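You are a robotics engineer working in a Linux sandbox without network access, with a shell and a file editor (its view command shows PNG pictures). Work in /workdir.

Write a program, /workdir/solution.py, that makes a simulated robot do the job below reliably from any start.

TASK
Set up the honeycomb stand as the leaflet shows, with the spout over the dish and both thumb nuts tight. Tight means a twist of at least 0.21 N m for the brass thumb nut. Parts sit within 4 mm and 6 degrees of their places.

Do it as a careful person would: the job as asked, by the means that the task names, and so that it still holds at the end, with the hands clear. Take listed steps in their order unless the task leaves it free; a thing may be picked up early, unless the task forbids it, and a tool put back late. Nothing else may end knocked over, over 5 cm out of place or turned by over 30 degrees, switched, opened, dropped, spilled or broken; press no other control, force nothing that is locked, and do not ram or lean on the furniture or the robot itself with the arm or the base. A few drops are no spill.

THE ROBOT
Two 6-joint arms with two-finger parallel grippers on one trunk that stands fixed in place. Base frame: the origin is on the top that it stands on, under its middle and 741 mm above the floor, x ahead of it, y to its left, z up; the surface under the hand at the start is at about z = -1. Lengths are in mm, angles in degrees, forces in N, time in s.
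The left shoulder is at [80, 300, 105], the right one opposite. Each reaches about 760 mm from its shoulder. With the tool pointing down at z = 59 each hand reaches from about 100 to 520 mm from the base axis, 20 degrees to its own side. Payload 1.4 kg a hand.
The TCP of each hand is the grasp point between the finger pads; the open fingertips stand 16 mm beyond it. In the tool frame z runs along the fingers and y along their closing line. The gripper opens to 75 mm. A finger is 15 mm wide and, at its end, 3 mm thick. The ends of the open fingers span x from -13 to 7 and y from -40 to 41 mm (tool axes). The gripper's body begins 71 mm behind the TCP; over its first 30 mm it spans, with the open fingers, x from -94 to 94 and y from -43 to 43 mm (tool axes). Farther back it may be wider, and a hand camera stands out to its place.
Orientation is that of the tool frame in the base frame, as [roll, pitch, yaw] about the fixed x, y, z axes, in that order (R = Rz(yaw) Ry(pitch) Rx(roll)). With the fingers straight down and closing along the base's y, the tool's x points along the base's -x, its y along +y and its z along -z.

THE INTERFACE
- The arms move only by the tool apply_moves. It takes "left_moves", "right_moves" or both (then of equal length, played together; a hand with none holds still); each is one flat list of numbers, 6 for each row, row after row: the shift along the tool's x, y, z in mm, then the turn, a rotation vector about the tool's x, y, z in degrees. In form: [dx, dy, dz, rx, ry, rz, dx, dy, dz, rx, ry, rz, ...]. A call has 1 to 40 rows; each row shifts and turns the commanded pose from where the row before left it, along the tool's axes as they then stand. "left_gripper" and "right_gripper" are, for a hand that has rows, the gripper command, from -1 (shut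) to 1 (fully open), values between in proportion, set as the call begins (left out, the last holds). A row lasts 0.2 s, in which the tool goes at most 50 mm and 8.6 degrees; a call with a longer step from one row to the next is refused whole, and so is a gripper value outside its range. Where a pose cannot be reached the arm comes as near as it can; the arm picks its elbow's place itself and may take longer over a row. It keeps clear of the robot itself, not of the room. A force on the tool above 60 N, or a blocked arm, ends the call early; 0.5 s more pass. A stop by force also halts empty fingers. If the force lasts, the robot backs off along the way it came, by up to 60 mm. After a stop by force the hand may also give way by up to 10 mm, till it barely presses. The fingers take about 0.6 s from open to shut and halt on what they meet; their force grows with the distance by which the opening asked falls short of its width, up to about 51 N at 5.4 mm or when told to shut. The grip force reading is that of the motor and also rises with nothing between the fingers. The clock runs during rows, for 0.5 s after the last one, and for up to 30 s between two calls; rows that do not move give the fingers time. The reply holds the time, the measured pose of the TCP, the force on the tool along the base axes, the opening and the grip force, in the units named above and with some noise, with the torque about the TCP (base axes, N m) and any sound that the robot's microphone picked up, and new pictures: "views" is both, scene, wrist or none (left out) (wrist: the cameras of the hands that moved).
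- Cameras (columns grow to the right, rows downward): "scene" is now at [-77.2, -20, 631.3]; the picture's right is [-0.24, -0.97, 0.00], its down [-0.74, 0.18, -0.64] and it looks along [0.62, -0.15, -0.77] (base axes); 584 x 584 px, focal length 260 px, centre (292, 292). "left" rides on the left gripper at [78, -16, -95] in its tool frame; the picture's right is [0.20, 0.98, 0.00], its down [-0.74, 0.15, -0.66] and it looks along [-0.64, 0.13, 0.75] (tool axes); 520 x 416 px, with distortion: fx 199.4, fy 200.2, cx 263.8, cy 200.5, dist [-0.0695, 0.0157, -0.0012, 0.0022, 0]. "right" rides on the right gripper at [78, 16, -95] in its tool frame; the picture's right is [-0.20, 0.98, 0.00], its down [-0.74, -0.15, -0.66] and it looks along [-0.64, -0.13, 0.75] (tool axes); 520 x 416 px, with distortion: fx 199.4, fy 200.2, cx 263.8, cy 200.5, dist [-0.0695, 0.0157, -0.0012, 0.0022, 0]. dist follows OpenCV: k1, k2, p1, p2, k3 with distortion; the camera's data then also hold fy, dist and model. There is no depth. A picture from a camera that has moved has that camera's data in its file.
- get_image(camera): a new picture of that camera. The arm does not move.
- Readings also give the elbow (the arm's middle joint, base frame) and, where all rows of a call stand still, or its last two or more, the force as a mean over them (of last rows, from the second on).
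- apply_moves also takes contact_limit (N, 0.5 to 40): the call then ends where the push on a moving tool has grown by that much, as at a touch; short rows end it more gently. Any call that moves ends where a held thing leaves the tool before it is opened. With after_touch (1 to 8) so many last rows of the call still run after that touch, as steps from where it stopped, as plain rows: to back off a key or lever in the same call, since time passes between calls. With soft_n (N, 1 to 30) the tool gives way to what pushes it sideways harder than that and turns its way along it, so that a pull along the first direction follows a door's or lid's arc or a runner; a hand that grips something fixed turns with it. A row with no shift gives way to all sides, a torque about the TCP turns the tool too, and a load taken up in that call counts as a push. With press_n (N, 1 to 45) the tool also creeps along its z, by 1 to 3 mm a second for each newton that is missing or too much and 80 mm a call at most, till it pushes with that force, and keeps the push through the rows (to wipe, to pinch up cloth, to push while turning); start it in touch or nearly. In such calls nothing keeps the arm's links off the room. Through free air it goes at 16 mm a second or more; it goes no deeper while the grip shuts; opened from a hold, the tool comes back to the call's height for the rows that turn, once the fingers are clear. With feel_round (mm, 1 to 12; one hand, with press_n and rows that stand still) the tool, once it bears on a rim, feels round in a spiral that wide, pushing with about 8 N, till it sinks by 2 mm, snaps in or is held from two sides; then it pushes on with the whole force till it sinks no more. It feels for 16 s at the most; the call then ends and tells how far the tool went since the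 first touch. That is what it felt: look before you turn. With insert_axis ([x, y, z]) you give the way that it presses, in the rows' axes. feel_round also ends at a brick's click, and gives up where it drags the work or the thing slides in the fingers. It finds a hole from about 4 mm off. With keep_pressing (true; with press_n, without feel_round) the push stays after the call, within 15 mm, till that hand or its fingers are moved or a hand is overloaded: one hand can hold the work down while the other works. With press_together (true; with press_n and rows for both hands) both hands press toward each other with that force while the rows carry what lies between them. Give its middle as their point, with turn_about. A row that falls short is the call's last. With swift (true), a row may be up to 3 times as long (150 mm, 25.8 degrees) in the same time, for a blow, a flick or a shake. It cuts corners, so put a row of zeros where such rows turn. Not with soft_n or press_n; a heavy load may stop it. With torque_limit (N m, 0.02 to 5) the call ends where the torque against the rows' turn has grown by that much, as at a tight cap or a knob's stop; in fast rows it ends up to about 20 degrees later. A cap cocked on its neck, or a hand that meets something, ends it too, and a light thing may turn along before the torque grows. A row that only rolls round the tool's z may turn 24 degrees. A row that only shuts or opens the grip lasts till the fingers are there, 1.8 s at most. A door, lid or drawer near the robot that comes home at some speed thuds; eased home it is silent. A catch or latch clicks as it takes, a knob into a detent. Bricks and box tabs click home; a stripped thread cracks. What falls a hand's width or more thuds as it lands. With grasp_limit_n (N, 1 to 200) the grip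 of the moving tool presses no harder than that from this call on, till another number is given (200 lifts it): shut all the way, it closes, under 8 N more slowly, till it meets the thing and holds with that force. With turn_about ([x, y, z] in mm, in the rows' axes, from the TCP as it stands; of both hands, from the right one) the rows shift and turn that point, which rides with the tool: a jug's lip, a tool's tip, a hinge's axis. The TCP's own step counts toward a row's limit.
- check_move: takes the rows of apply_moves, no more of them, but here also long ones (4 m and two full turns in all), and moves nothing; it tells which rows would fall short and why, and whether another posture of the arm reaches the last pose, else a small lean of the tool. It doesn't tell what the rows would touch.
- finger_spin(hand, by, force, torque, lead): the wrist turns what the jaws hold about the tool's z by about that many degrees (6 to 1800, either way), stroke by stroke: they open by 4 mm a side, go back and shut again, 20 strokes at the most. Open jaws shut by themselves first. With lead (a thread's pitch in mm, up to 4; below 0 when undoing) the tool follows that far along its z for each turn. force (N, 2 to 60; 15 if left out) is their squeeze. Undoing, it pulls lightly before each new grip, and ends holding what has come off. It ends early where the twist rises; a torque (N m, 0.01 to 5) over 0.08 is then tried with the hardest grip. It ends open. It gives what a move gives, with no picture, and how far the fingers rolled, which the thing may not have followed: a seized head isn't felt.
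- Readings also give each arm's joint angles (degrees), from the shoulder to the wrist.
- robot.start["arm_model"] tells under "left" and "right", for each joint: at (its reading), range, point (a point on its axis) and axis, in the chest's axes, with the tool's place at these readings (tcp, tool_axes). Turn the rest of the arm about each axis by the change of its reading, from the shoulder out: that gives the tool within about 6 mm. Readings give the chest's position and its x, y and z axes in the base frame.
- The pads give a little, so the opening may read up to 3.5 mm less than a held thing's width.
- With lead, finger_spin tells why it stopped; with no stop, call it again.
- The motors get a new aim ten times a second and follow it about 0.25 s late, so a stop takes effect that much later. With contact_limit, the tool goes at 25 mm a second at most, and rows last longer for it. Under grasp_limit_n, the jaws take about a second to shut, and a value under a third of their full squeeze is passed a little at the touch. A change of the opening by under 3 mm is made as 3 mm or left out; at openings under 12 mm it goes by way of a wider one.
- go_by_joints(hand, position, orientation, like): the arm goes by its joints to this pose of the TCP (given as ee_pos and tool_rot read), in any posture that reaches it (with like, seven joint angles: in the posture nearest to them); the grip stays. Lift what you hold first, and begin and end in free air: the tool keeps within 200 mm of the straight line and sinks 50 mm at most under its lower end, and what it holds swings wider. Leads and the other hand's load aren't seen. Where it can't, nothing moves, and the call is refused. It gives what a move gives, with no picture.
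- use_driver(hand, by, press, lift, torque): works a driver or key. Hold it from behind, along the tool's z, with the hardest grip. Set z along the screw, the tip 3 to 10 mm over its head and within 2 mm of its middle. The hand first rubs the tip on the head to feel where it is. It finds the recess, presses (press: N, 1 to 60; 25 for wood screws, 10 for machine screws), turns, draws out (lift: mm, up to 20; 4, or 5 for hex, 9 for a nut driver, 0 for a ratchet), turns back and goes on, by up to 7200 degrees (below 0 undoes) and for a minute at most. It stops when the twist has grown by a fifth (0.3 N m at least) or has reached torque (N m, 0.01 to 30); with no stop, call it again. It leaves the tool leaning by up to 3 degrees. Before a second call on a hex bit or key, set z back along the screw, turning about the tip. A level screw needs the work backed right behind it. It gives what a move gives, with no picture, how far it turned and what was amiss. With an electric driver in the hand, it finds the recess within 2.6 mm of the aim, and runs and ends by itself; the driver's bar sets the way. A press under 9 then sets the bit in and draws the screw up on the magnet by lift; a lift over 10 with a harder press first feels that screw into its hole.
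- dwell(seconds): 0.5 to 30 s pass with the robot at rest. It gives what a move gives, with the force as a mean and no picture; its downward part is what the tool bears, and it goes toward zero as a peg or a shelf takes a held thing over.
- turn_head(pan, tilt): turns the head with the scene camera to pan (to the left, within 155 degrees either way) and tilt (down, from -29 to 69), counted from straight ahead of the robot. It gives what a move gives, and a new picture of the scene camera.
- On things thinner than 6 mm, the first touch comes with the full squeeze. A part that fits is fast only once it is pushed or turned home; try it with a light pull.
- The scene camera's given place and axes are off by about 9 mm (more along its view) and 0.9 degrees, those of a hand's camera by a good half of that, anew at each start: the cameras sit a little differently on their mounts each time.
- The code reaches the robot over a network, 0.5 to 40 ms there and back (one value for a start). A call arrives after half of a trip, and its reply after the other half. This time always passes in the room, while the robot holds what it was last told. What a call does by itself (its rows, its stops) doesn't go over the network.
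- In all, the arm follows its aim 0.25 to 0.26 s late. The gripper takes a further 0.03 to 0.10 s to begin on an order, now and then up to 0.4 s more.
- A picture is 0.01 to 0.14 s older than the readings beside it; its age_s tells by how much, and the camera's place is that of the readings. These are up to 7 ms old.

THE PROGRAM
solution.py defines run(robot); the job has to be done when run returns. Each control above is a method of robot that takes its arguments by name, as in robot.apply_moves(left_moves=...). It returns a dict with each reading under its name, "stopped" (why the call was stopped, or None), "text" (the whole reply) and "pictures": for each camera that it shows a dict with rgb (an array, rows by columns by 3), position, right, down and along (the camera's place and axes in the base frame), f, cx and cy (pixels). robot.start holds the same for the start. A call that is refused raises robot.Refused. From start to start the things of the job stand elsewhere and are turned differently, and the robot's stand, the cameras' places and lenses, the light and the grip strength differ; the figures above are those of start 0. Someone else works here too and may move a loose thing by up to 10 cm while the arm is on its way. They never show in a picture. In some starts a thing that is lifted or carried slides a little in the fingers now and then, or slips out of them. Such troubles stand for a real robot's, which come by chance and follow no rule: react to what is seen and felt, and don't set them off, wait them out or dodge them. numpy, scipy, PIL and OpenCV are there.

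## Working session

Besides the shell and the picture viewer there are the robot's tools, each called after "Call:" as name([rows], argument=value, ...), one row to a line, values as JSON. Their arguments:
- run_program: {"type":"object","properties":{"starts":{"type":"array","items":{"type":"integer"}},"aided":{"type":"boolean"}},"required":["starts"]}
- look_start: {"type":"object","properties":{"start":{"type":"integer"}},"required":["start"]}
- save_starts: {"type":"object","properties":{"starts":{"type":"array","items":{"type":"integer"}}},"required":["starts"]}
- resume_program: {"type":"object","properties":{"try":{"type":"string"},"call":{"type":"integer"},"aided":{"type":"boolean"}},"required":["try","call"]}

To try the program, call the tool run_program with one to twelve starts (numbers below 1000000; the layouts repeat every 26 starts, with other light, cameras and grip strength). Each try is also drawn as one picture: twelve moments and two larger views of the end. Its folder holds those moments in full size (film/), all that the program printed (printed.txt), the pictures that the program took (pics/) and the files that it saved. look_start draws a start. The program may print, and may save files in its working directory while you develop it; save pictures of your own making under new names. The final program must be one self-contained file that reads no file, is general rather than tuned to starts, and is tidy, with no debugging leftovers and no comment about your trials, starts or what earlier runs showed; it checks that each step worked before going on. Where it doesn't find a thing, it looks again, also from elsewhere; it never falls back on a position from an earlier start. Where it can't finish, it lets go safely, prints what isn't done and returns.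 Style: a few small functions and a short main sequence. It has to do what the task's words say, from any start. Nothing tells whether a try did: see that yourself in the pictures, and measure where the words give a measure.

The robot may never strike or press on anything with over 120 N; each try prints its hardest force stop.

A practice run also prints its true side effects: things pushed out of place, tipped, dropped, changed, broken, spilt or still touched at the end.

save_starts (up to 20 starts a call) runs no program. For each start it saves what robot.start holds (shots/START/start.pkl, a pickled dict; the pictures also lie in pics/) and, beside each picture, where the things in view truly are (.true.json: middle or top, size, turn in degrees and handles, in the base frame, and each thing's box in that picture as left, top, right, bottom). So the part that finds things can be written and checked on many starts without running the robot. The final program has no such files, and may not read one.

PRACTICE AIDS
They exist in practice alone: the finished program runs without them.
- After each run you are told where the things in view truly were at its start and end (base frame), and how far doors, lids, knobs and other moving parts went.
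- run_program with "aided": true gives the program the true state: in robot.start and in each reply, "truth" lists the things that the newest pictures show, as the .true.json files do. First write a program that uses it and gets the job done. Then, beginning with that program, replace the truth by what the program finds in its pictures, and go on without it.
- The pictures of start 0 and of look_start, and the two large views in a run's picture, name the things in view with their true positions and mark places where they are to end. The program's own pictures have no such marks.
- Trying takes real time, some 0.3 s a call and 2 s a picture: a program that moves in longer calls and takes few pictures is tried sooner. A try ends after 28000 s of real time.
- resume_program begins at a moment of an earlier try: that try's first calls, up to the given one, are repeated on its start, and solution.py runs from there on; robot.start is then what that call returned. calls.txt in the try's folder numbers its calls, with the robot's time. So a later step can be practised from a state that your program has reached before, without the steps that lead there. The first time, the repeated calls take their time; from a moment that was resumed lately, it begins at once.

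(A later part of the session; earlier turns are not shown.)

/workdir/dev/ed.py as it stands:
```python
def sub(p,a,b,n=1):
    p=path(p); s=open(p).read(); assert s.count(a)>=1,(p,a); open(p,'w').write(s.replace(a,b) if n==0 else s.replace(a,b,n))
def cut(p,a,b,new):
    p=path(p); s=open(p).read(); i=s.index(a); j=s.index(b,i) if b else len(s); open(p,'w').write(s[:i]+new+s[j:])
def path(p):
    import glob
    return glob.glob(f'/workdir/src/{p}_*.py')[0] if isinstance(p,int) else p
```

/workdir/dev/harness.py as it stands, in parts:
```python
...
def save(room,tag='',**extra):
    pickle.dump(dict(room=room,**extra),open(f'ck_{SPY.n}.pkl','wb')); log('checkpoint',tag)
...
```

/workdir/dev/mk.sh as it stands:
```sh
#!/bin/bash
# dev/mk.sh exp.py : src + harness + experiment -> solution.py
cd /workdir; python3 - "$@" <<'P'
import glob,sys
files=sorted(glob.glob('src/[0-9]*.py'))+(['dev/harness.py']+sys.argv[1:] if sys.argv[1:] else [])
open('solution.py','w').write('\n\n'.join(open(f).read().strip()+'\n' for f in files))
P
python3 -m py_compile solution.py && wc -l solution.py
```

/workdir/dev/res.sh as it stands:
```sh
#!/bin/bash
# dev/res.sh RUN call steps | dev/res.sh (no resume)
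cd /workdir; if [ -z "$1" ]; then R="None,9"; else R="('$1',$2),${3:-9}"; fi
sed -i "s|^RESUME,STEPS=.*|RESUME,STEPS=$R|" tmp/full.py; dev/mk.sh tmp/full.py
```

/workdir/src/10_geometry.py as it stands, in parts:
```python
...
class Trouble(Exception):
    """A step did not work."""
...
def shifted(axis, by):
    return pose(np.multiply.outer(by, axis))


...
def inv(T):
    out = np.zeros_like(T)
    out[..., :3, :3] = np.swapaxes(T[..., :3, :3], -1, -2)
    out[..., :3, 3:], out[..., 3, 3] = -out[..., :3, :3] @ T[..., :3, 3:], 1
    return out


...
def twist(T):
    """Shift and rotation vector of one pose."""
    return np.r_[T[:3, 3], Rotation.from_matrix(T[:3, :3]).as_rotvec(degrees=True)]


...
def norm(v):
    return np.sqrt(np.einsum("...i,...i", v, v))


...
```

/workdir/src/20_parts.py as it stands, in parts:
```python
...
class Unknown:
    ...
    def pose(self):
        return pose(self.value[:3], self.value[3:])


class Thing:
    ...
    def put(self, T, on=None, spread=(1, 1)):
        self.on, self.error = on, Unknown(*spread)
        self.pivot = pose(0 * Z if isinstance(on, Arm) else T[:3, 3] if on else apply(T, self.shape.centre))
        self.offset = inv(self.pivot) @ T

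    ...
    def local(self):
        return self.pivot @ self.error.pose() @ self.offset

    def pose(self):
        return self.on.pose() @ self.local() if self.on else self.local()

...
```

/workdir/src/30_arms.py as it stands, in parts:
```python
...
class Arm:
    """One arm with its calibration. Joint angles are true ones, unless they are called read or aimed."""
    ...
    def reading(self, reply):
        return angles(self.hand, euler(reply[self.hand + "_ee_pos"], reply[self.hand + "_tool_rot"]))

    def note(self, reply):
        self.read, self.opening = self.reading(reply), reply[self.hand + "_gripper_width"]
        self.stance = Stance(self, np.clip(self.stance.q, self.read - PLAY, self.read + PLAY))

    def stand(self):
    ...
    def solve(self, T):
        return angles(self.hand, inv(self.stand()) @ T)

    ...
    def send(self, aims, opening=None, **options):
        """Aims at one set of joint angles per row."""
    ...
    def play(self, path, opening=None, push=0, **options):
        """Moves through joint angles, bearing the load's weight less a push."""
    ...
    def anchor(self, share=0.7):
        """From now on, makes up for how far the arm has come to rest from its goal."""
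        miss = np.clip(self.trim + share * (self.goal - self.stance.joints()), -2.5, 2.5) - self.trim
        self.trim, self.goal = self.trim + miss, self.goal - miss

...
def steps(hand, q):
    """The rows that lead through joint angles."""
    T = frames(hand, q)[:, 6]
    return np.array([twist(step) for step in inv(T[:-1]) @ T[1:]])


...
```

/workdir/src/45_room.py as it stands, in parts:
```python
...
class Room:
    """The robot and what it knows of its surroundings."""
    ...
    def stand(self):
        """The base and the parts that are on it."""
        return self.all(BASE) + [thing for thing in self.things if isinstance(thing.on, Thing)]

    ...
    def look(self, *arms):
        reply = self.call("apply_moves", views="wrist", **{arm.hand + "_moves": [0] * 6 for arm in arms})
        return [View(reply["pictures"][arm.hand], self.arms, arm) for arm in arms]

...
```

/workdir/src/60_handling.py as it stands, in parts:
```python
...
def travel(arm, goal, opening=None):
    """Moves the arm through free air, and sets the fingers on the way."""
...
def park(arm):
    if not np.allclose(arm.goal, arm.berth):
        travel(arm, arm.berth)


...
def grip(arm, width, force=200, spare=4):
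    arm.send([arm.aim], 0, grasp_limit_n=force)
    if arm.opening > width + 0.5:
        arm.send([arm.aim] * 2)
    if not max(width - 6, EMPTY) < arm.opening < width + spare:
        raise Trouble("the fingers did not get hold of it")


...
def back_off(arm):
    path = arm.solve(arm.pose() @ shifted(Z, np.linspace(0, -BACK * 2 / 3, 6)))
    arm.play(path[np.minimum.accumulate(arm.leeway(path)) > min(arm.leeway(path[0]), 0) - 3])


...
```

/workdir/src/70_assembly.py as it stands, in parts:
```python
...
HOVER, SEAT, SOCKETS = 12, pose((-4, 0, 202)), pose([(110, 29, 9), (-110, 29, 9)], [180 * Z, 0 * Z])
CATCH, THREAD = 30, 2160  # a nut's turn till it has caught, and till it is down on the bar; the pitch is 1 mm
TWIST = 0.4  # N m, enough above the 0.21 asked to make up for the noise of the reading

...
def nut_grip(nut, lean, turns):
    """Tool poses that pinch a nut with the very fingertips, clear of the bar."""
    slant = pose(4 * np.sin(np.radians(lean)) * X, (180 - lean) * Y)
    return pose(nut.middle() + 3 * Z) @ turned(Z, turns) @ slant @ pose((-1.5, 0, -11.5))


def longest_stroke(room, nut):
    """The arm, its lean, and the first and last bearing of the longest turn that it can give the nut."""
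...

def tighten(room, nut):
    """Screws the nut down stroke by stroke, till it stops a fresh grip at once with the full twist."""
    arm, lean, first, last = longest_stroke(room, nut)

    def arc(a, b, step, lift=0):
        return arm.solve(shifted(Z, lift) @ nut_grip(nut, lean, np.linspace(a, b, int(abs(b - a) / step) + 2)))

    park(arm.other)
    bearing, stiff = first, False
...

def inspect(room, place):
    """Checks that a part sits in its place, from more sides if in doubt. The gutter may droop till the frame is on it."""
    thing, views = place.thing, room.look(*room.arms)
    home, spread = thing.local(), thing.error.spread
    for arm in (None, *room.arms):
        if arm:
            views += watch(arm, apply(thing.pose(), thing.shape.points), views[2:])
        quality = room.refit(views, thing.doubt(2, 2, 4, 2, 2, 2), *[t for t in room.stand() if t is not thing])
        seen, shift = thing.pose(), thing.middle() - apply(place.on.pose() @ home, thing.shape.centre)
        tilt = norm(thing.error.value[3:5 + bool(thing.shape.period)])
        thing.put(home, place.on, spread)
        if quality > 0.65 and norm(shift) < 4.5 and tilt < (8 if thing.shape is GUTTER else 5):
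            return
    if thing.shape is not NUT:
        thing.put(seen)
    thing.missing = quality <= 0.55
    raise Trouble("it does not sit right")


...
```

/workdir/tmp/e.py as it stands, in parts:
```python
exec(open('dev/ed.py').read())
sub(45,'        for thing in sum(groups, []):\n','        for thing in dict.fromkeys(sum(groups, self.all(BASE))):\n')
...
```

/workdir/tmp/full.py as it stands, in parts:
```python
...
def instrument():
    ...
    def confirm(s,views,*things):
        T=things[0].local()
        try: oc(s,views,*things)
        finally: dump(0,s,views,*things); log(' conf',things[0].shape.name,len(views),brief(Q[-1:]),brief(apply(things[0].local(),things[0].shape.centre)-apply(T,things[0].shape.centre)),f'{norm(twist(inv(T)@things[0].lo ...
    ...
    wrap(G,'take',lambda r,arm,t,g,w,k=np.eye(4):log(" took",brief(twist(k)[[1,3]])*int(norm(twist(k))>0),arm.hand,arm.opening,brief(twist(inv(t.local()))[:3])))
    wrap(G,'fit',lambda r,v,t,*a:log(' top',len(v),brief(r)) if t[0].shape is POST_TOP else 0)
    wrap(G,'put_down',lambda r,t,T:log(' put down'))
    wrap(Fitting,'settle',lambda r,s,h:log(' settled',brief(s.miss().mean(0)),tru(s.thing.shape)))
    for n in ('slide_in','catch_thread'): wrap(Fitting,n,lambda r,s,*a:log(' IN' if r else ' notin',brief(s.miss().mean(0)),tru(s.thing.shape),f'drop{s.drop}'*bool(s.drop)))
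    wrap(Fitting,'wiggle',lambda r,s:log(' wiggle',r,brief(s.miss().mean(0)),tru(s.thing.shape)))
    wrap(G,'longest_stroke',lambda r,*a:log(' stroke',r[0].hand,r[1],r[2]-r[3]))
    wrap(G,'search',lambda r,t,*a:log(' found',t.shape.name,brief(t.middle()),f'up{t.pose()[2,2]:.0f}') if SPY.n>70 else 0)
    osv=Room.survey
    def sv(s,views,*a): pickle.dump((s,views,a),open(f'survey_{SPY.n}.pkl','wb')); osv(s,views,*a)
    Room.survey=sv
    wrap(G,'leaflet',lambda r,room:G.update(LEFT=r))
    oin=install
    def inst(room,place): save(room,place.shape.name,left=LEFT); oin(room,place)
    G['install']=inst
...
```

```bash
cd /workdir && for r in 014 015 016 017; do echo == $r; grep -n "wrist_torque" runs/${r}_start5/solution.py | cut -c1-260; wc -l runs/${r}_start5/out.txt; done; tail -42 runs/016_start5/out.txt | cut -c1-190
```

```text
== 014
1298:        def st(): r=SPY.last; return nut.pose()[:3,3]-stud(),[t for t in truth('nut') if t[2]>100],*torque(arm,stud()),r[arm.hand+'_wrist_torque'],arm.opening
52 runs/014_start5/out.txt
== 015
1298:        def st(): r=SPY.last; return nut.pose()[:3,3]-stud(),[t[1:] for t in truth('nut','bar') if t[2]>100],r[arm.hand+'_force'],r[arm.hand+'_wrist_torque'],arm.opening
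17 runs/015_start5/out.txt
== 016
1299:        def st(): r=SPY.last; return nut.pose()[:3,3]-stud(),[t[1:] for t in truth('nut','bar') if t[2]>100],r[arm.hand+'_force'],r[arm.hand+'_wrist_torque'],arm.opening
51 runs/016_start5/out.txt
== 017
1297:        def st(): r=SPY.last; return nut.pose()[:3,3]-stud(),[t[1:] for t in truth('nut','bar') if t[2]>100],r[arm.hand+'_force'],r[arm.hand+'_wrist_torque'],arm.opening
50 runs/017_start5/out.txt
[242 579s 60r] touch [-1.71  1.2   1.21] [([-1.5, 29.1, 205.0], 199, 0.0, 0), ([111.5, 29.7, 225.0], 217, 171.0, 1)] [1.3, -0.8, 5.2] [-0.07, 0.42, -0.04] 25.2
[243 580s 62r] press [-2.17  1.38  0.7 ] [([-1.5, 29.1, 205.0], 199, 0.0, 0), ([111.5, 29.7, 225.0], 217, 171.0, 1)] [0.3, -0.7, 6.4] [0.01, 0.33, 0.02] 25.2
[244 582s 66r] turn [-1.85  0.68  0.37] [([-2.2, 30.3, 205.0], 199, 1.0, 0), ([110.8, 30.9, 225.0], 217, 141.0, 1)] [-0.9, -0.9, 3.5] [0.07, 0.19, 0.06] 25.2
[245 583s 68r] fit [-0.63  0.77 -1.05] [([-2.2, 30.3, 205.0], 199, 1.0, 0), ([110.8, 30.9, 225.0], 217, 141.0, 1)] [-1.0, -1.2, 4.5] [0.07, 0.14, 0.04] 25.2
[246 585s 72r] pull [ 4.89  3.55 -0.12] [([1.9, 30.4, 205.0], 199, 1.0, 1), ([117.3, 32.4, 225.0], 217, 141.0, 1)] [-0.4, -0.5, -5.8] [0.02, -0.26, 0.06] 25.2
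[247 587s 76r] back [0.02 5.07 9.6 ] [([0.5, 28.6, 205.0], 199, 0.0, 0), ([112.7, 34.5, 235.0], 227, -179.0, 1)] [-1.8, -0.2, -1.3] [0.02, -0.03, -0.02] 25.2
[252 591s 81r] OFF (0, -1.7, 0) [-0.09 -0.89  1.76] [([0.5, 28.6, 205.0], 199, 0.0, 0), ([111.3, 28.7, 228.0], 219, 171.0, 1)] [-0.8, -0.1, 0.0] [0.01, -0.01, 0.02] 25.2
[253 592s 82r] touch [-0.57 -1.28  0.58] [([1.4, 28.4, 205.0], 199, 0.0, 0), ([111.3, 28.7, 226.0], 218, 171.0, 1)] [2.3, 1.2, 3.7] [-0.03, 0.02, -0.01] 25.2
[254 593s 84r] press [-0.65 -1.56 -0.05] [([0.5, 28.6, 205.0], 199, 0.0, 0), ([111.3, 28.7, 226.0], 218, 171.0, 1)] [-0.5, 0.5, 3.8] [-0.01, 0.02, 0.04] 25.2
[255 595s 88r] turn [-0.62 -1.23  0.08] [([1.4, 28.4, 205.0], 199, 0.0, 0), ([110.6, 29.9, 226.0], 218, 141.0, 0)] [1.8, 1.1, 6.0] [0.0, 0.02, 0.07] 25.2
[256 596s 90r] fit [-3.07  1.87  0.26] [([1.4, 28.4, 205.0], 199, 0.0, 0), ([110.6, 29.9, 226.0], 218, 141.0, 0)] [1.3, -1.3, 4.4] [0.03, 0.01, 0.02] 25.2
[257 598s 92r] pull [ 0.17 -0.03  8.34] [([0.5, 28.6, 205.0], 199, 0.0, 0), ([113.0, 27.3, 234.0], 225, 141.0, 1)] [2.5, 1.5, 2.9] [-0.03, 0.03, -0.01] 25.2
[258 601s 95r] back [ 0.54 -0.7   9.07] [([0.5, 28.6, 205.0], 199, 0.0, 0), ([113.6, 25.1, 234.0], 226, -179.0, 1)] [-0.1, -0.9, -0.8] [-0.05, 0.01, -0.01] 25.2
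[263 605s 101r] OFF (0, 0, 0) [0.72 0.01 2.15] [([0.5, 28.6, 205.0], 199, 0.0, 0), ([113.8, 26.1, 227.0], 219, 170.0, 0)] [2.4, 0.9, 1.7] [-0.04, 0.05, -0.02] 25.2
[264 606s 103r] touch [0.02 0.05 0.15] [([1.4, 28.4, 205.0], 199, 0.0, 0), ([112.8, 26.3, 226.0], 218, 170.0, 0)] [-2.7, -1.3, -0.3] [0.05, -0.02, 0.01] 25.2
[265 606s 105r] press [-0.28  0.28 -0.16] [([0.5, 28.6, 205.0], 199, 0.0, 0), ([112.8, 26.3, 226.0], 218, 170.0, 0)] [0.0, -0.7, 5.0] [0.02, 0.01, 0.0] 25.2
[266 609s 109r] turn [-1.11 -0.06  0.28] [([1.4, 28.4, 205.0], 199, 0.0, 0), ([111.8, 26.5, 226.0], 218, 140.0, 0)] [1.9, 0.3, 5.1] [0.04, -0.04, 0.03] 25.2
[267 610s 111r] fit [-2.98 -1.01  1.09] [([1.4, 28.4, 205.0], 199, 0.0, 0), ([111.8, 26.5, 226.0], 218, 140.0, 0)] [-0.8, -1.5, 3.1] [0.0, -0.04, 0.03] 25.2
[273 626s 124r] fit [-2.1  -4.79  2.91] [([1.4, 28.4, 205.0], 199, 0.0, 0), ([112.8, 26.3, 226.0], 217, 140.0, 4)] [-0.3, 0.0, -0.1] [-0.05, 0.02, -0.04] 42.2
[278 642s 155r] TEXT heard: thud
[280 651s 168r] STOP stopped in row 17 (right hand): the held thing left the tool; the commanded pose is now the measured one
[280 651s 168r] TEXT stopped in row 17 (right hand): the held thing left the tool; the commanded pose is now the measured one
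[281 652s 168r] stopped 1 [([-0.5, 28.9, 205.0], 199, 0.0, 0)] [-0.4, -0.6, -0.2] [0.02, -0.01, 0.03] 0.0
[286 660s 175r] 15 0.0 0.1 [([0.5, 28.6, 205.0], 199, 0.0, 0)] [0.5, 0.0, 1.4] [-0.02, 0.03, -0.01] 4.6 [13.0]
[287 661s 177r] 15 1.5 -1.1 [([-0.5, 28.9, 205.0], 199, 0.0, 0)] [0.6, 0.2, 1.2] [-0.02, 0.03, 0.04] 4.6 [13.0]
[288 662s 178r] 15 3.0 -2.5 [([-0.5, 28.9, 205.0], 199, 0.0, 0)] [0.6, 0.0, 2.4] [0.01, -0.01, 0.03] 4.6 [13.0]
[289 663s 179r] 15 4.5 -4.3 [([-0.5, 28.9, 205.0], 199, 0.0, 0)] [0.7, -0.8, 1.0] [0.0, 0.03, 0.05] 4.6 [13.0]
[290 664s 181r] 15 6.0 -5.6 [([-0.5, 28.9, 205.0], 199, 0.0, 0)] [0.0, -0.2, 1.6] [0.03, 0.01, 0.01] 4.6 [13.0]
[291 665s 182r] 15 7.5 -7.3 [([-0.5, 28.9, 205.0], 199, 0.0, 0)] [-0.2, 0.6, 2.9] [0.02, 0.03, 0.02] 4.4 [13.0]
[292 666s 183r] STOP stopped in row 2 (right hand): the held thing left the tool; the commanded pose is now the measured one
[292 666s 183r] TEXT stopped in row 2 (right hand): the held thing left the tool; the commanded pose is now the measured one
[293 666s 184r] Traceback (most recent call last):
  File "solution.py", line 1329, in run
    arm.play(arm.solve(tool(np.array([th[5]-a]*2),z-2))); log(force,a,twist(arm.pose()@inv(y0))[5].round(1),*st()[1:],[t['yaw'] for t in SPY.truth if 'base' in t['name']])
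    ~~~~~~~~^^^^^^^^^^^^^^^^^^^^^^^^^^^^^^^^^^^^^^^^^^^^
  File "solution.py", line 437, in play
    self.send(aims, opening, **options)
    ~~~~~~~~~^^^^^^^^^^^^^^^^^^^^^^^^^^
  File "solution.py", line 421, in send
    raise Trouble(reply["stopped"] or "out of reach")
<run_path>.Trouble: stopped in row 2 (right hand): the held thing left the tool; the commanded pose is now the measured one
```

```bash
cd /workdir && tail -32 runs/017_start5/solution.py | cut -c1-220; tail -50 runs/017_start5/out.txt | cut -c1-170
```

```text
        def refit(views): room.refit(views,in_hand(nut) if nut.on is arm else nut.doubt(2,2,3,3,3,.1),lying(base,3,1),*[t.doubt(.3,.1) for t in rest]); log('fit',*st())
        travel(arm,arm.solve(want(12))); views=room.look(arm)
        for _ in range(2): views+=watch(arm.other,stud()+np.array(around(5,0,(0,0))+around(15,29,(0,0))+around(15,16,(0,0))),views,[np.c_[arm.spheres(arm.solve(want(0,-30)),40)]])
        push=lambda f: arm.strain(arm.goal,np.array(f,float),nut.local()[:3,3])
        for k in range(8):
            refit(views); O=pose((*RNG.normal(size=2)*.6*k**.5,0))
            for h in (5,3,2,2,1): arm.anchor(); arm.glide(O@want(h),3)
            log('OFF',O[:2,3],*st())
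            arm.glide(O@want(-2),2,push=push((0,0,-2))); log('touch',*st())
            arm.glide(O@want(-2,-30),2,push=push((0,0,-3))); log('turn',*st()); z=nut.pose()[2,3]
            arm.glide(O@want(9,-30),2); log('pull',*st())
            if nut.pose()[2,3]-z<4.5: break
            arm.glide(O@want(12,5),2); log('back',*st()); views=room.look(*room.arms)
        let_go(arm,nut,inv(base.pose())@nut.pose(),base); park(arm.other); save(room,'engaged',nut=nut)
        S=strokes(room,stud()+8*Z,nut)
        _,hand,lean,th=S[0]; th=np.linspace(th[0],th[-1],17)
        tool=lambda a,h: pose(stud()+h*Z)@turned(Z,a)@turned(Y,180-lean)@shifted(Z,-9)
        travel(arm,arm.solve(tool(th[0],8)@shifted(Z,-18)),42); refit(room.look(arm)); z=9.5; arm.glide(tool(th[0],z),4)
        for k in range(18):
            z=max(9.5-k*.35,4.5)
            arm.send([arm.aim],0,grasp_limit_n=15)
            try: arm.play(arm.solve(tool(th,z-2)),torque_limit=0.15); log('stroke',k,*st()[1:])
            except Trouble: log('stopped',k,*st()[1:]); break
            arm.send([arm.aim],42); arm.play(arm.solve(tool(th[::-1],z)))
        save(room,'seated',nut=nut)
        for force,total in ((15,15),(200,24)):
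            arm.send([arm.aim],42); a=np.abs(arm.solve(tool(th,z))-arm.stance.joints()).sum(1).argmin(); arm.play(arm.solve(tool(np.linspace(th[a],th[5],12),z))); arm.anchor(); arm.glide(tool(th[5],z))
            arm.send([arm.aim],0,grasp_limit_n=force); y0=arm.pose()
            for a in np.arange(0,total+1,1.5):
                arm.play(arm.solve(tool(np.array([th[5]-a]*2),z-2))); log(force,a,twist(arm.pose()@inv(y0))[5].round(1),*st()[1:],[t['yaw'] for t in SPY.truth if 'base' in t['name']])
        relax(arm); arm.send([arm.aim],42)
    except Exception: log(traceback.format_exc())
[225 561s 33r] fit [-0.34 -3.03 11.18] [([-0.7, 27.9, 205.0], 199, 0.0, 0), ([113.8, 26.1, 236.0], 228, -176.0, 1)] [-1.0, 0.1, -2.3] [-0.02, -0.02, -0.02] 26.9
[230 566s 39r] OFF [ 0. -0.] [ 0.04 -0.    1.72] [([-0.7, 27.9, 205.0], 199, 0.0, 0), ([114.5, 29.0, 227.0], 219, -175.0, 1)] [-0.1, -0.1, -0.8] [-0.01, 0.04, -0.07] 26.9
[231 567s 41r] touch [-2.16 -0.72 -0.28] [([-1.7, 28.1, 205.0], 199, 0.0, 0), ([112.3, 28.5, 225.0], 217, -175.0, 1)] [1.2, 0.2, 3.3] [-0.16, 0.18, 0.0] 26.9
[232 569s 44r] turn [-2.49 -0.73 -0.92] [([-1.7, 28.1, 205.0], 199, 0.0, 0), ([111.5, 29.7, 225.0], 217, 155.0, 1)] [-1.5, -0.8, 1.9] [0.02, 0.12, 0.06] 26.9
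[233 570s 47r] pull [-0.48  0.44  0.11] [([0.5, 28.6, 205.0], 199, 0.0, 0), ([113.7, 30.2, 225.0], 217, 155.0, 0)] [-0.4, 0.3, -5.0] [0.06, -0.21, 0.06] 26.9
[237 582s 55r] checkpoint engaged
[239 588s 60r] fit [ 0.42 -2.12 -0.85] [([0.5, 28.6, 205.0], 199, 0.0, 0), ([113.5, 29.2, 225.0], 217, 155.0, 0)] [0.0, -0.4, 0.5] [-0.01, 0.0, 0.0] 40.7
[242 596s 71r] stroke 0 [([0.2, 27.7, 205.0], 199, 0.0, 0), ([114.2, 28.0, 225.0], 217, 30.0, 0)] [-1.2, -1.5, -0.5] [-0.07, 0.02, 0.08] 27.7
[246 608s 85r] stroke 1 [([1.2, 27.4, 205.0], 199, 0.0, 0), ([113.3, 28.2, 224.0], 216, -94.0, 0)] [-1.6, -2.3, -0.5] [-0.07, 0.03, 0.01] 27.1
[250 618s 96r] stroke 2 [([1.2, 27.4, 205.0], 199, 0.0, 0), ([114.2, 28.0, 224.0], 216, 142.0, 0)] [-2.4, -1.7, 0.7] [-0.13, -0.1, 0.04] 26.0
[254 629s 108r] stroke 3 [([1.2, 27.4, 205.0], 199, 0.0, 0), ([114.2, 28.0, 224.0], 215, 17.0, 0)] [-1.8, -2.7, -0.8] [-0.1, -0.1, 0.04] 26.7
[258 640s 122r] stroke 4 [([1.2, 27.4, 205.0], 199, 0.0, 0), ([114.2, 28.0, 223.0], 215, -107.0, 0)] [-2.2, -3.2, -0.3] [-0.13, -0.13, 0.07] 27.5
[262 650s 133r] stroke 5 [([1.2, 27.4, 205.0], 199, 0.0, 0), ([114.2, 28.0, 223.0], 215, 128.0, 0)] [-0.5, -0.6, -0.6] [-0.16, -0.08, 0.08] 27.3
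[266 661s 145r] stroke 6 [([1.2, 27.4, 205.0], 199, -1.0, 0), ([114.0, 27.0, 223.0], 214, 4.0, 0)] [-1.6, -1.9, 0.0] [-0.02, -0.05, 0.05] 26.5
[270 672s 159r] stroke 7 [([1.0, 26.5, 205.0], 199, -1.0, 0), ([114.0, 27.0, 222.0], 214, -121.0, 1)] [-1.8, -2.4, -1.0] [-0.1, 0.03, 0.06] 26.2
[274 683s 173r] stroke 8 [([1.2, 27.4, 205.0], 199, -1.0, 1), ([114.0, 27.0, 222.0], 214, 114.0, 1)] [-1.5, -2.6, 0.6] [-0.03, 0.01, 0.07] 27.3
[278 694s 187r] stroke 9 [([1.0, 26.5, 205.0], 199, -1.0, 0), ([114.0, 27.0, 222.0], 213, -10.0, 1)] [-1.4, -1.1, 0.2] [-0.05, 0.08, 0.06] 27.7
[282 704s 201r] stroke 10 [([1.0, 26.5, 205.0], 199, -1.0, 0), ([114.0, 27.0, 221.0], 213, -134.0, 1)] [-1.9, -1.0, -0.3] [-0.08, 0.05, 0.06] 26.9
[286 716s 222r] STOP stopped in row 17 (right hand): the torque grew by the amount asked; the commanded pose is now the measured one
[286 716s 222r] TEXT stopped in row 17 (right hand): the torque grew by the amount asked; the commanded pose is now the measured one
[287 716s 223r] stopped 11 [([-0.7, 27.9, 205.0], 199, 0.0, 1), ([115.0, 26.8, 221.0], 213, 106.0, 1)] [0.6, 0.1, -0.1] [-0.04, -0.06, 0.0] 25.8
[287 716s 223r] checkpoint seated
[292 724s 231r] 15 0.0 -0.1 [([-1.5, 29.1, 205.0], 199, 0.0, 0), ([113.5, 29.2, 221.0], 213, 106.0, 0)] [1.0, 0.2, 2.7] [-0.01, 0.11, -0.05] 27.1 [13.0]
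[293 725s 232r] 15 1.5 -1.4 [([-0.5, 28.9, 205.0], 199, 0.0, 0), ([113.3, 28.2, 221.0], 213, 104.0, 0)] [0.1, -0.5, 0.6] [-0.07, 0.07, 0.01] 27.1 [13.0]
[294 726s 234r] 15 3.0 -2.7 [([-0.5, 28.9, 205.0], 199, 0.0, 0), ([113.5, 29.2, 221.0], 213, 103.0, 0)] [0.6, 0.3, 1.5] [-0.02, 0.09, 0.02] 27.1 [13.0]
[295 726s 235r] 15 4.5 -4.4 [([-0.5, 28.9, 205.0], 199, 0.0, 0), ([113.3, 28.2, 221.0], 213, 101.0, 0)] [1.4, -0.6, 1.8] [-0.05, 0.07, 0.01] 27.1 [13.0]
[296 728s 237r] 15 6.0 -5.9 [([-0.5, 28.9, 205.0], 199, 0.0, 0), ([114.5, 29.0, 221.0], 213, 100.0, 0)] [0.7, 0.2, 0.8] [-0.01, 0.04, 0.05] 27.1 [13.0]
[297 728s 238r] 15 7.5 -7.4 [([-0.5, 28.9, 205.0], 199, 0.0, 0), ([114.5, 29.0, 221.0], 213, 99.0, 0)] [-0.8, -0.2, 0.2] [0.04, 0.03, 0.02] 27.1 [13.0]
[298 729s 240r] 15 9.0 -8.9 [([-0.5, 28.9, 205.0], 199, 0.0, 0), ([113.3, 28.2, 221.0], 213, 97.0, 0)] [0.9, 0.8, 1.8] [-0.09, 0.07, 0.02] 27.1 [13.0]
[299 730s 241r] 15 10.5 -10.2 [([-0.5, 28.9, 205.0], 199, 0.0, 0), ([114.5, 29.0, 221.0], 213, 96.0, 0)] [0.5, -0.1, 1.3] [-0.06, 0.01, 0.04] 27.1 [13.0]
[300 731s 243r] 15 12.0 -11.5 [([-0.5, 28.9, 205.0], 199, 0.0, 0), ([113.3, 28.2, 221.0], 213, 94.0, 0)] [0.9, 0.2, 1.6] [-0.1, 0.08, 0.02] 27.1 [13.0]
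[301 732s 245r] 15 13.5 -13.0 [([-0.5, 28.9, 205.0], 199, 0.0, 0), ([114.5, 29.0, 221.0], 213, 93.0, 0)] [-0.2, -0.2, 1.4] [-0.04, 0.0, 0.07] 27.1 [13.0]
[302 733s 247r] 15 15.0 -14.8 [([-0.5, 28.9, 205.0], 199, 0.0, 0), ([114.5, 29.0, 221.0], 213, 91.0, 0)] [0.7, 1.0, 1.7] [-0.1, 0.1, 0.05] 27.1 [13.0]
[307 740s 255r] 200 0.0 -0.1 [([-0.5, 28.9, 205.0], 199, 0.0, 0), ([113.5, 29.2, 221.0], 213, 91.0, 0)] [0.0, 0.6, 0.6] [0.08, 0.11, 0.01] 25.4 [13.0]
[308 741s 256r] 200 1.5 -0.9 [([-0.5, 28.9, 205.0], 199, 0.0, 0), ([113.5, 29.2, 221.0], 213, 90.0, 0)] [-0.7, -0.1, -0.4] [0.03, 0.0, 0.02] 25.4 [13.0]
[309 742s 258r] 200 3.0 -2.5 [([-0.5, 28.9, 205.0], 199, 0.0, 0), ([114.5, 29.0, 221.0], 213, 89.0, 0)] [2.0, -0.2, 4.1] [-0.19, 0.14, 0.04] 25.4 [13.0]
[310 743s 260r] 200 4.5 -3.8 [([-0.5, 28.9, 205.0], 199, 0.0, 0), ([114.5, 29.0, 221.0], 213, 88.0, 0)] [0.6, -0.7, 0.5] [0.01, -0.03, 0.02] 25.4 [13.0]
[311 744s 262r] 200 6.0 -5.5 [([-0.5, 28.9, 205.0], 199, 0.0, 0), ([114.2, 28.0, 221.0], 213, 86.0, 0)] [0.5, 0.3, 2.2] [-0.13, 0.04, 0.02] 25.4 [13.0]
[312 745s 264r] 200 7.5 -7.0 [([-0.5, 28.9, 205.0], 199, 0.0, 0), ([114.5, 29.0, 221.0], 213, 85.0, 0)] [0.5, 0.8, 1.6] [-0.05, -0.03, 0.03] 25.4 [13.0]
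[313 746s 266r] 200 9.0 -8.2 [([-0.5, 28.9, 205.0], 199, 0.0, 0), ([114.2, 28.0, 221.0], 213, 83.0, 0)] [0.5, 0.5, 2.8] [-0.08, 0.11, 0.02] 25.4 [13.0]
[314 746s 267r] 200 10.5 -10.0 [([-0.5, 28.9, 205.0], 199, 0.0, 0), ([114.5, 29.0, 221.0], 213, 82.0, 0)] [0.0, -0.4, 1.8] [-0.14, 0.07, 0.01] 25.4 [13.0]
[315 747s 269r] 200 12.0 -11.4 [([-0.5, 28.9, 205.0], 199, 0.0, 0), ([114.5, 29.0, 221.0], 213, 80.0, 0)] [0.4, -0.5, 0.5] [-0.07, 0.01, 0.0] 25.4 [13.0]
[316 748s 271r] 200 13.5 -12.9 [([0.5, 28.6, 205.0], 199, 0.0, 0), ([114.5, 29.0, 221.0], 213, 79.0, 0)] [0.6, 0.6, 1.7] [-0.06, 0.04, 0.03] 25.4 [13.0]
[317 749s 273r] 200 15.0 -14.4 [([0.5, 28.6, 205.0], 199, 0.0, 0), ([114.5, 29.0, 221.0], 213, 77.0, 0)] [-1.1, 0.5, 1.6] [-0.11, 0.01, 0.04] 25.4 [13.0]
[318 750s 275r] 200 16.5 -15.7 [([-0.5, 28.9, 205.0], 199, 0.0, 0), ([114.5, 29.0, 221.0], 213, 76.0, 0)] [0.0, -0.2, 2.2] [-0.06, 0.05, 0.04] 25.4 [13.0]
[319 751s 276r] 200 18.0 -17.2 [([-0.5, 28.9, 205.0], 199, 0.0, 0), ([114.5, 29.0, 221.0], 213, 74.0, 0)] [-0.4, 0.2, 0.7] [-0.13, 0.05, 0.03] 25.4 [13.0]
[320 752s 278r] 200 19.5 -18.9 [([-0.5, 28.9, 205.0], 199, 0.0, 0), ([114.2, 28.0, 221.0], 213, 73.0, 0)] [1.3, 0.0, 1.0] [-0.03, 0.03, 0.06] 25.4 [13.0]
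[321 753s 280r] 200 21.0 -20.3 [([-0.5, 28.9, 205.0], 199, 0.0, 0), ([114.5, 29.0, 221.0], 213, 71.0, 0)] [0.0, -0.2, 0.6] [-0.1, 0.07, 0.03] 25.4 [13.0]
[322 754s 282r] 200 22.5 -21.8 [([-0.5, 28.9, 205.0], 199, 0.0, 0), ([114.5, 29.0, 221.0], 213, 70.0, 0)] [0.1, 0.5, 1.9] [-0.08, 0.03, 0.02] 25.4 [13.0]
[323 755s 284r] 200 24.0 -23.2 [([-0.5, 28.9, 205.0], 199, 0.0, 0), ([114.2, 28.0, 221.0], 213, 69.0, 0)] [0.5, 0.0, 1.1] [-0.08, -0.01, 0.0] 25.4 [13.0]
```

```bash
cd /workdir && grep -l "wrist_torque" runs/0{18,19,20,21,22,23,24,25,26,27}*/solution.py; ls -d runs/0{18,19,20,21}*; for d in runs/018* runs/019*; do echo == $d; tail -60 $d/out.txt | sed -E 's/\[\(\[[^]]*\], 199[^)]*\), //' | cut -c1-150; done 2>/dev/null | head -90
```

```text
runs/018_start5/solution.py
runs/019_start5/solution.py
runs/018_start5
runs/019_start5
runs/020_start0
runs/021_start2
runs/021_start5
runs/021_start7
== runs/018_start5
[368 782s 342r] 1 92 -90.6 ([115.2, 27.8, 220.0], 212, -115.0, 0)] [-0.9, -1.1, 0.7] [-0.12, 0.03, 0.21] 27.1 [13.0]
[369 783s 344r] 1 95 -94.1 ([115.4, 28.8, 220.0], 212, -118.0, 0)] [-0.3, 0.1, 1.1] [-0.12, 0.03, 0.15] 27.1 [13.0]
[370 783s 345r] 1 98 -96.9 ([115.2, 27.8, 220.0], 212, -121.0, 0)] [-1.1, -2.3, 0.1] [-0.05, -0.09, 0.25] 27.1 [13.0]
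[371 784s 347r] 1 101 -100.2 ([115.2, 27.8, 220.0], 212, -124.0, 0)] [-1.1, -0.8, 0.2] [-0.02, -0.08, 0.2] 27.1 [13.0]
[372 785s 349r] 1 104 -103.1 ([115.2, 27.8, 220.0], 212, -127.0, 0)] [-0.9, -0.5, 1.5] [-0.08, 0.09, 0.18] 27.1 [13.0]
[373 786s 350r] 1 107 -106.2 ([115.2, 27.8, 220.0], 212, -130.0, 0)] [0.6, 0.1, 2.5] [-0.06, 0.1, 0.21] 27.1 [13.0]
[374 786s 352r] 1 110 -108.9 ([115.2, 27.8, 220.0], 212, -133.0, 0)] [-2.7, -0.7, 0.1] [-0.08, 0.03, 0.17] 27.1 [13.0]
[375 787s 353r] 1 113 -111.9 ([115.2, 27.8, 220.0], 212, -136.0, 0)] [0.7, 0.4, 4.5] [-0.01, 0.13, 0.22] 27.1 [13.0]
[376 788s 355r] 1 116 -115.0 ([115.2, 27.8, 220.0], 212, -139.0, 0)] [-0.7, -0.7, 0.1] [-0.02, 0.09, 0.17] 27.1 [13.0]
[377 788s 357r] 1 119 -118.5 ([115.2, 27.8, 220.0], 212, -143.0, 1)] [-1.9, -2.2, -0.6] [-0.07, -0.02, 0.19] 27.1 [13.0]
[378 789s 358r] 1 122 -120.8 ([115.0, 26.8, 220.0], 212, -145.0, 0)] [-1.5, -1.8, 0.6] [-0.04, 0.07, 0.15] 27.1 [13.0]
[379 790s 360r] 1 125 -124.0 ([115.2, 27.8, 220.0], 212, -148.0, 0)] [-1.8, -2.5, 0.4] [-0.12, 0.02, 0.23] 27.1 [13.0]
[393 806s 385r] 2 27 -26.1 ([114.0, 27.0, 220.0], 212, -174.0, 0)] [2.2, 0.0, 4.3] [-0.13, 0.18, 0.13] 26.5 [13.0]
[395 808s 388r] 2 33 -32.2 ([114.2, 28.0, 220.0], 212, -180.0, 0)] [2.0, -0.5, 3.7] [-0.11, 0.16, 0.12] 26.5 [13.0]
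[406 816s 405r] 2 65 -64.3 ([114.2, 28.0, 220.0], 212, 148.0, 0)] [0.0, 0.1, 2.0] [-0.17, 0.12, 0.13] 26.5 [13.0]
[408 817s 408r] 2 71 -70.3 ([114.5, 29.0, 220.0], 212, 143.0, 0)] [1.1, 0.0, 2.6] [-0.11, 0.23, 0.14] 26.5 [13.0]
[409 818s 410r] 2 74 -73.5 ([114.2, 28.0, 220.0], 212, 139.0, 0)] [-1.8, -1.2, -0.7] [-0.12, 0.12, 0.18] 26.5 [13.0]
[410 819s 411r] 2 77 -76.2 ([114.2, 28.0, 220.0], 212, 137.0, 0)] [-1.3, -1.3, -0.3] [-0.06, 0.14, 0.17] 26.5 [13.0]
[411 820s 413r] 2 80 -79.0 ([114.5, 29.0, 220.0], 212, 134.0, 0)] [0.9, -1.0, 0.9] [0.03, -0.04, 0.15] 26.5 [13.0]
[412 820s 415r] 2 83 -82.1 ([114.5, 29.0, 220.0], 212, 131.0, 0)] [-1.2, -1.7, 1.2] [-0.04, 0.14, 0.15] 26.5 [13.0]
[413 821s 417r] 2 86 -84.9 ([114.5, 29.0, 220.0], 212, 128.0, 0)] [-0.8, -0.1, -0.2] [-0.03, -0.04, 0.17] 26.5 [13.0]
[414 822s 419r] 2 89 -88.4 ([114.5, 29.0, 220.0], 212, 124.0, 0)] [-1.2, -1.7, -0.7] [-0.06, 0.06, 0.19] 26.5 [13.0]
[415 823s 421r] 2 92 -91.1 ([114.5, 29.0, 220.0], 212, 122.0, 0)] [-2.4, -2.2, -0.2] [0.02, -0.09, 0.22] 26.5 [13.0]
[416 823s 423r] 2 95 -93.9 ([114.5, 29.0, 220.0], 212, 119.0, 0)] [-2.1, -1.1, 0.7] [-0.03, -0.14, 0.19] 26.5 [13.0]
[417 824s 425r] 2 98 -96.6 ([115.4, 28.8, 220.0], 212, 116.0, 0)] [-0.1, -1.3, 0.4] [-0.01, -0.06, 0.28] 26.5 [13.0]
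[418 825s 427r] 2 101 -99.7 ([115.4, 28.8, 220.0], 212, 113.0, 0)] [-2.3, -3.4, 0.3] [-0.06, -0.16, 0.36] 26.5 [13.0]
[419 826s 429r] 2 104 -103.1 ([115.4, 28.8, 220.0], 212, 110.0, 0)] [-0.9, -1.1, 0.3] [-0.07, -0.07, 0.15] 26.5 [13.0]
[420 826s 430r] 2 107 -106.2 ([115.4, 28.8, 220.0], 212, 107.0, 0)] [-1.4, -1.4, -0.6] [-0.02, -0.07, 0.18] 26.5 [13.0]
[421 827s 432r] 2 110 -109.2 ([115.4, 28.8, 220.0], 212, 104.0, 0)] [-1.1, -0.2, 0.6] [-0.07, -0.09, 0.19] 26.5 [13.0]
[422 828s 434r] 2 113 -112.4 ([115.2, 27.8, 220.0], 212, 101.0, 0)] [-1.8, -1.6, -0.9] [-0.03, -0.24, 0.16] 26.5 [13.0]
[423 828s 436r] 2 116 -115.2 ([115.4, 28.8, 220.0], 212, 98.0, 0)] [-0.3, -1.4, 1.1] [-0.05, -0.03, 0.17] 26.5 [13.0]
[424 829s 438r] 2 119 -118.4 ([115.2, 27.8, 220.0], 212, 95.0, 0)] [-1.1, -2.7, 0.1] [-0.05, -0.09, 0.22] 26.5 [13.0]
[425 830s 439r] 2 122 -121.6 ([114.2, 28.0, 220.0], 212, 91.0, 0)] [-1.7, -1.4, 0.0] [-0.04, -0.02, 0.16] 26.5 [13.0]
[426 831s 441r] 2 125 -124.4 ([114.2, 28.0, 220.0], 212, 89.0, 0)] [-1.9, -3.0, 0.1] [-0.04, -0.09, 0.17] 26.5 [13.0]
[440 847s 476r] 3 27 -25.9 ([113.3, 28.2, 220.0], 212, 63.0, 0)] [-1.1, -0.3, 0.6] [-0.06, 0.0, 0.15] 25.2 [13.0]
[444 850s 483r] 3 39 -37.9 ([114.2, 28.0, 220.0], 212, 51.0, 0)] [1.7, -0.2, 2.2] [-0.05, 0.03, 0.16] 25.2 [13.0]
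[448 853s 491r] 3 51 -49.9 ([114.5, 29.0, 220.0], 212, 39.0, 0)] [2.0, -0.5, 3.2] [0.02, 0.11, 0.18] 25.2 [13.0]
[449 854s 492r] 3 54 -52.4 ([114.5, 29.0, 220.0], 212, 37.0, 0)] [0.5, -1.0, 3.5] [0.02, 0.06, 0.12] 25.2 [13.0]
[450 855s 494r] 3 57 -55.5 ([114.5, 29.0, 220.0], 212, 34.0, 0)] [2.3, 1.2, 3.0] [-0.11, 0.21, 0.24] 25.2 [13.0]
[451 855s 496r] 3 60 -58.3 ([114.5, 29.0, 220.0], 212, 31.0, 0)] [1.5, -0.3, 2.3] [0.08, 0.14, 0.12] 25.2 [13.0]
[452 856s 498r] 3 62 -61.2 ([114.5, 29.0, 220.0], 212, 28.0, 0)] [1.4, -0.6, 0.6] [-0.02, 0.18, 0.19] 25.2 [13.0]
[453 857s 499r] 3 65 -64.1 ([113.5, 29.2, 220.0], 212, 25.0, 0)] [2.4, -1.2, 3.5] [-0.06, 0.3, 0.34] 25.2 [13.0]
[454 858s 501r] 3 68 -67.1 ([114.5, 29.0, 220.0], 212, 22.0, 0)] [0.9, -1.0, 0.9] [0.01, 0.15, 0.24] 25.2 [13.0]
[455 858s 503r] 3 71 -69.9 ([114.5, 29.0, 220.0], 211, 20.0, 0)] [0.4, -1.4, 3.1] [-0.03, 0.21, 0.26] 25.2 [13.0]
[456 859s 505r] 3 74 -72.5 ([114.5, 29.0, 220.0], 211, 17.0, 0)] [0.8, -1.4, 2.8] [0.07, 0.25, 0.27] 25.2 [13.0]
[457 860s 506r] 3 77 -75.6 ([114.5, 29.0, 219.0], 211, 14.0, 0)] [-0.5, -0.9, 1.2] [-0.11, 0.14, 0.25] 25.2 [13.0]
[458 860s 508r] 3 80 -78.5 ([114.5, 29.0, 219.0], 211, 11.0, 0)] [-1.3, -0.8, 2.2] [-0.13, 0.18, 0.23] 25.2 [13.0]
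[459 861s 510r] 3 83 -81.6 ([114.5, 29.0, 219.0], 211, 8.0, 0)] [-1.5, -1.3, 1.2] [-0.1, 0.15, 0.27] 25.2 [13.0]
[460 862s 512r] 3 86 -84.3 ([114.5, 29.0, 219.0], 211, 5.0, 0)] [-0.6, -1.7, 1.9] [-0.08, 0.11, 0.24] 25.2 [13.0]
[461 863s 514r] 3 89 -87.9 ([114.5, 29.0, 219.0], 211, 2.0, 0)] [-1.6, -2.1, 0.8] [0.02, -0.07, 0.17] 25.2 [13.0]
[462 864s 516r] 3 92 -90.4 ([114.5, 29.0, 219.0], 211, -1.0, 0)] [0.9, -0.9, -0.4] [0.03, 0.08, 0.28] 25.2 [13.0]
[463 864s 518r] 3 95 -93.4 ([114.5, 29.0, 219.0], 211, -4.0, 0)] [-0.1, -1.7, 0.4] [0.03, 0.12, 0.3] 25.2 [13.0]
[464 865s 520r] 3 98 -96.4 ([115.4, 28.8, 219.0], 211, -7.0, 0)] [-0.3, -1.7, 1.5] [0.08, 0.14, 0.23] 25.2 [13.0]
[465 866s 521r] 3 101 -99.5 ([116.6, 29.5, 219.0], 211, -10.0, 1)] [1.3, 0.2, 2.6] [0.0, -0.08, 0.39] 25.2 [13.0]
[466 866s 523r] 3 104 -101.8 ([115.7, 29.7, 220.0], 211, -12.0, 0)] [-0.3, -2.2, 0.8] [-0.03, -0.07, 0.49] 25.2 [13.0]
[467 867s 525r] 3 107 -104.9 ([115.7, 29.7, 220.0], 211, -16.0, 0)] [-0.8, -1.8, 0.4] [-0.04, 0.09, 0.48] 25.2 [13.0]
[468 868s 527r] 3 110 -108.5 ([115.4, 28.8, 219.0], 211, -19.0, 0)] [0.0, -1.2, 1.4] [0.04, 0.13, 0.27] 25.2 [13.0]
[469 869s 529r] 3 113 -111.6 ([115.4, 28.8, 219.0], 211, -22.0, 0)] [-0.4, -1.1, 1.2] [-0.06, 0.18, 0.27] 25.2 [13.0]
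[470 869s 530r] 3 116 -114.5 ([115.4, 28.8, 219.0], 211, -25.0, 0)] [0.3, -1.5, 0.3] [-0.09, 0.13, 0.27] 25.2 [13.0]
[471 870s 532r] 3 119 -117.8 ([115.4, 28.8, 219.0], 211, -28.0, 0)] [-1.1, -2.0, 0.1] [-0.03, 0.11, 0.31] 25.2 [13.0]
== runs/019_start5
[225 562s 39r] fit [-0.43 -3.11 11.01] ([112.6, 25.3, 236.0], 228, -176.0, 1)] [-0.8, -0.1, -1.4] [0.01, 0.03, 0.04] 26.9
[230 566s 46r] OFF [ 0. -0.] [-0.06  0.86  1.44] ([114.5, 29.0, 227.0], 218, -175.0, 1)] [0.4, 0.1, -0.3] [-0.01, 0.04, -0.07] 26.9
[231 567s 48r] touch [-2.05 -0.81 -0.37] ([112.3, 28.5, 225.0], 217, -175.0, 1)] [1.2, 0.3, 3.4] [-0.13, 0.17, 0.0] 26.9
[232 569s 53r] turn [-2.89 -1.4  -0.79] ([111.3, 28.7, 225.0], 217, 155.0, 1)] [-1.4, -0.2, 2.5] [-0.02, 0.15, 0.05] 26.9
[233 570s 57r] pull [ 0.28 -0.04  0.11] ([114.7, 30.0, 225.0], 217, 155.0, 0)] [-0.5, 0.4, -5.4] [0.07, -0.27, 0.07] 26.9
[237 582s 67r] checkpoint engaged
[239 588s 72r] fit [-0.37 -2.81 -0.15] ([114.5, 29.0, 225.0], 217, 155.0, 0)] [-0.1, -0.4, 0.4] [-0.01, 0.0, 0.0] 40.7
[348 792s 391r] 0 125 -125.0 ([115.0, 26.8, 219.0], 211, -168.0, 1)] [-0.6, -1.7, 0.2] [-0.05, -0.13, 0.06] [13.0]
[356 804s 409r] 1 9 -8.7 ([114.2, 28.0, 219.0], 211, -175.0, 0)] [4.5, -0.6, 3.6] [-0.44, 0.21, 0.26] [13.0]
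[357 805s 410r] 1 12 -11.0 ([114.2, 28.0, 219.0], 211, -178.0, 0)] [-0.9, -0.6, -0.1] [-0.05, -0.07, 0.16] [13.0]
[358 805s 412r] 1 15 -13.8 ([114.2, 28.0, 219.0], 211, 179.0, 0)] [2.0, -1.5, 1.9] [-0.17, 0.02, 0.27] [13.0]
[359 806s 414r] 1 18 -16.5 ([114.2, 28.0, 219.0], 211, 177.0, 0)] [0.5, -0.2, 1.3] [-0.08, -0.07, 0.26] [13.0]
[360 807s 415r] 1 21 -19.4 ([114.2, 28.0, 219.0], 211, 174.0, 0)] [1.3, -0.1, 2.8] [-0.12, -0.02, 0.32] [13.0]
[361 808s 417r] 1 24 -22.6 ([114.2, 28.0, 219.0], 211, 171.0, 0)] [0.3, -1.0, 2.3] [-0.21, 0.17, 0.26] [13.0]
[362 808s 419r] 1 27 -24.9 ([114.5, 29.0, 219.0], 211, 168.0, 0)] [0.4, -0.2, 1.0] [-0.03, -0.05, 0.48] [13.0]
[363 809s 420r] 1 30 -27.8 ([114.5, 29.0, 219.0], 211, 165.0, 0)] [1.6, -1.8, 1.8] [-0.12, 0.05, 0.3] [13.0]
[364 810s 422r] 1 33 -30.6 ([114.5, 29.0, 219.0], 211, 163.0, 0)] [-2.0, -1.7, -0.5] [0.17, -0.23, 0.45] [13.0]
[365 810s 424r] 1 36 -32.9 ([114.5, 29.0, 219.0], 211, 160.0, 0)] [0.6, -1.5, 2.6] [-0.1, 0.04, 0.61] [13.0]
[366 811s 426r] 1 39 -35.6 ([114.5, 29.0, 219.0], 211, 158.0, 0)] [0.9, -1.5, 1.1] [-0.03, -0.02, 0.62] [13.0]
[367 812s 427r] 1 42 -38.0 ([114.7, 30.0, 219.0], 211, 155.0, 0)] [0.4, -2.6, 1.3] [0.11, 0.01, 0.85] [13.0]
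[368 813s 429r] 1 45 -40.7 ([114.7, 30.0, 219.0], 211, 153.0, 0)] [1.3, -1.7, 1.5] [-0.03, -0.03, 0.69] [13.0]
[369 813s 431r] 1 48 -43.5 ([114.9, 30.9, 219.0], 211, 150.0, 1)] [0.6, -1.0, 1.1] [-0.05, -0.07, 0.69] [13.0]
[370 814s 432r] 1 51 -46.2 ([114.9, 30.9, 219.0], 211, 147.0, 1)] [1.0, -1.5, 1.8] [-0.02, -0.07, 0.74] [13.0]
[371 815s 434r] 1 54 -48.3 ([114.9, 30.9, 219.0], 211, 145.0, 1)] [-1.0, -3.9, 0.2] [0.16, -0.12, 1.11] [13.0]grep: runs/022*/solution.py: No such file or directory
```

```bash
cd /workdir && grep -h "TEXT" runs/019_start5/out.txt | head -3; python3 - <<'P'
exec(open('dev/ed.py').read())
sub(30,'''        self.read, self.opening = self.reading(reply), reply[self.hand + "_gripper_width"]
''','''        self.read, self.opening = self.reading(reply), reply[self.hand + "_gripper_width"]
        self.torque = reply[self.hand + "_wrist_torque"]
''')
sub(70,"TWIST = 0.4  # N m, enough above the 0.21 asked to make up for the noise of the reading",
 "TIGHT, FIRM = 0.27, 0.45  # N m: the 0.21 asked plus the reading's noise, and the twist aimed at if the pads hold")
cut(70,"def tighten(","def inspect(",'''def spin(arm, path, force):
    """Grips the nut and turns it. Tells whether it got stiff."""
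    grip(arm, 28, force)
    try:
        arm.play(path, torque_limit=(TIGHT + FIRM) / 2)
    except Trouble as stop:
        if "torque" not in str(stop):
            raise
        return True
    return False


def cinch(arm, path):
    """Grips the nut and turns it in small steps. Gives the twist that it then bears at rest, beyond what the open hand reads."""
    def step(q):
        arm.play([q] * 4)
        return arm.torque[2]

    friction, twists = np.median([step(q) for q in path[1:4]]), [0, 0]
    grip(arm, 28)
    for q in path[4:]:
        twists.append(step(q) - friction)
        if min(twists[-2:]) > FIRM or (len(twists) > 7 and max(twists) < TIGHT / 3):
            break
    return np.median(twists[-5:])


def tighten(room, nut):
    """Screws the nut down stroke by stroke. Once it gets stiff or ought to be down, it is cinched and its twist is measured."""
    arm, lean, first, last = longest_stroke(room, nut)

    def arc(a, b, step, lift=0):
        return arm.solve(shifted(Z, lift) @ nut_grip(nut, lean, np.linspace(a, b, int(abs(b - a) / step) + 2)))

    park(arm.other)
    bearing, down, borne = first, False, 0
    travel(arm, arm.solve(nut_grip(nut, lean, (first + last) / 2) @ shifted(Z, -20)), 46)
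    views = room.look(arm)
    arm.play(arc((first + last) / 2, first, 5, 6))
    room.confirm(views + room.look(arm), nut, *[thing for thing in room.stand() if thing is not nut])
    for _ in range(int(1.5 * THREAD / (first - last)) + 4):
        arm.trim = -arm.slack.value
        arm.play(arc(bearing, first, 7.8, 3))
        arm.anchor()
        arm.play(arc(first, first, 1))
        left, begun = 360 * (nut.local() - SEAT)[2, 3], arm.pose()
        if down:
            borne, down = cinch(arm, arc(first, max(last, first - 60), 1.5)), False
        else:
            step, force = (3, 200) if left < first - last + 400 else (7.8, 20)
            down = spin(arm, arc(first, last, step), force) or left < 1
        turn = twist(arm.pose() @ inv(begun))[5]
        arm.send([arm.aim], 46)
        bearing = first + turn
        nut.put(shifted(Z, max(turn, -left) / 360) @ nut.local(), nut.on)
        if borne > TIGHT:
            print(f"thumb nut: tight at {borne:.2f} N m")
            nut.put(SEAT, nut.on)
            return back_off(arm)
    raise Trouble("it does not get tight")


''')
s=open('tmp/full.py').read()
if 'cinch' not in s:
    s=s.replace("    osv=Room.survey\n",'''    ocn=cinch
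    def cn(arm,path):
        op=Arm.play; L=[]; b=arm.pose()
        def pl(s,p,*a,**k):
            op(s,p,*a,**k,**({'views':'wrist'} if len(L)%2==0 else {})); r=SPY.last; h=arm.hand
            n=[t for t in SPY.truth if 'nut' in t['name'] and norm(np.array(t['centre'])-r[h+'_ee_pos'])<45]
            L.append((twist(s.pose()@inv(b))[5],s.torque[2],n[0]['yaw'] if n and len(L)%2==0 else np.nan,*r[h+'_force'],r[h+'_grip_force']))
        Arm.play=pl
        try: r=ocn(arm,path)
        finally: Arm.play=op
        np.save(f'cinch_{SPY.n}.npy',np.array(L)); log('CINCH',len(L),f'{r:.2f}'); return r
    G['cinch']=cn
    osv=Room.survey
''')
    open('tmp/full.py','w').write(s)
P
dev/res.sh 040_start277 489
```

```text
1884 solution.py
```

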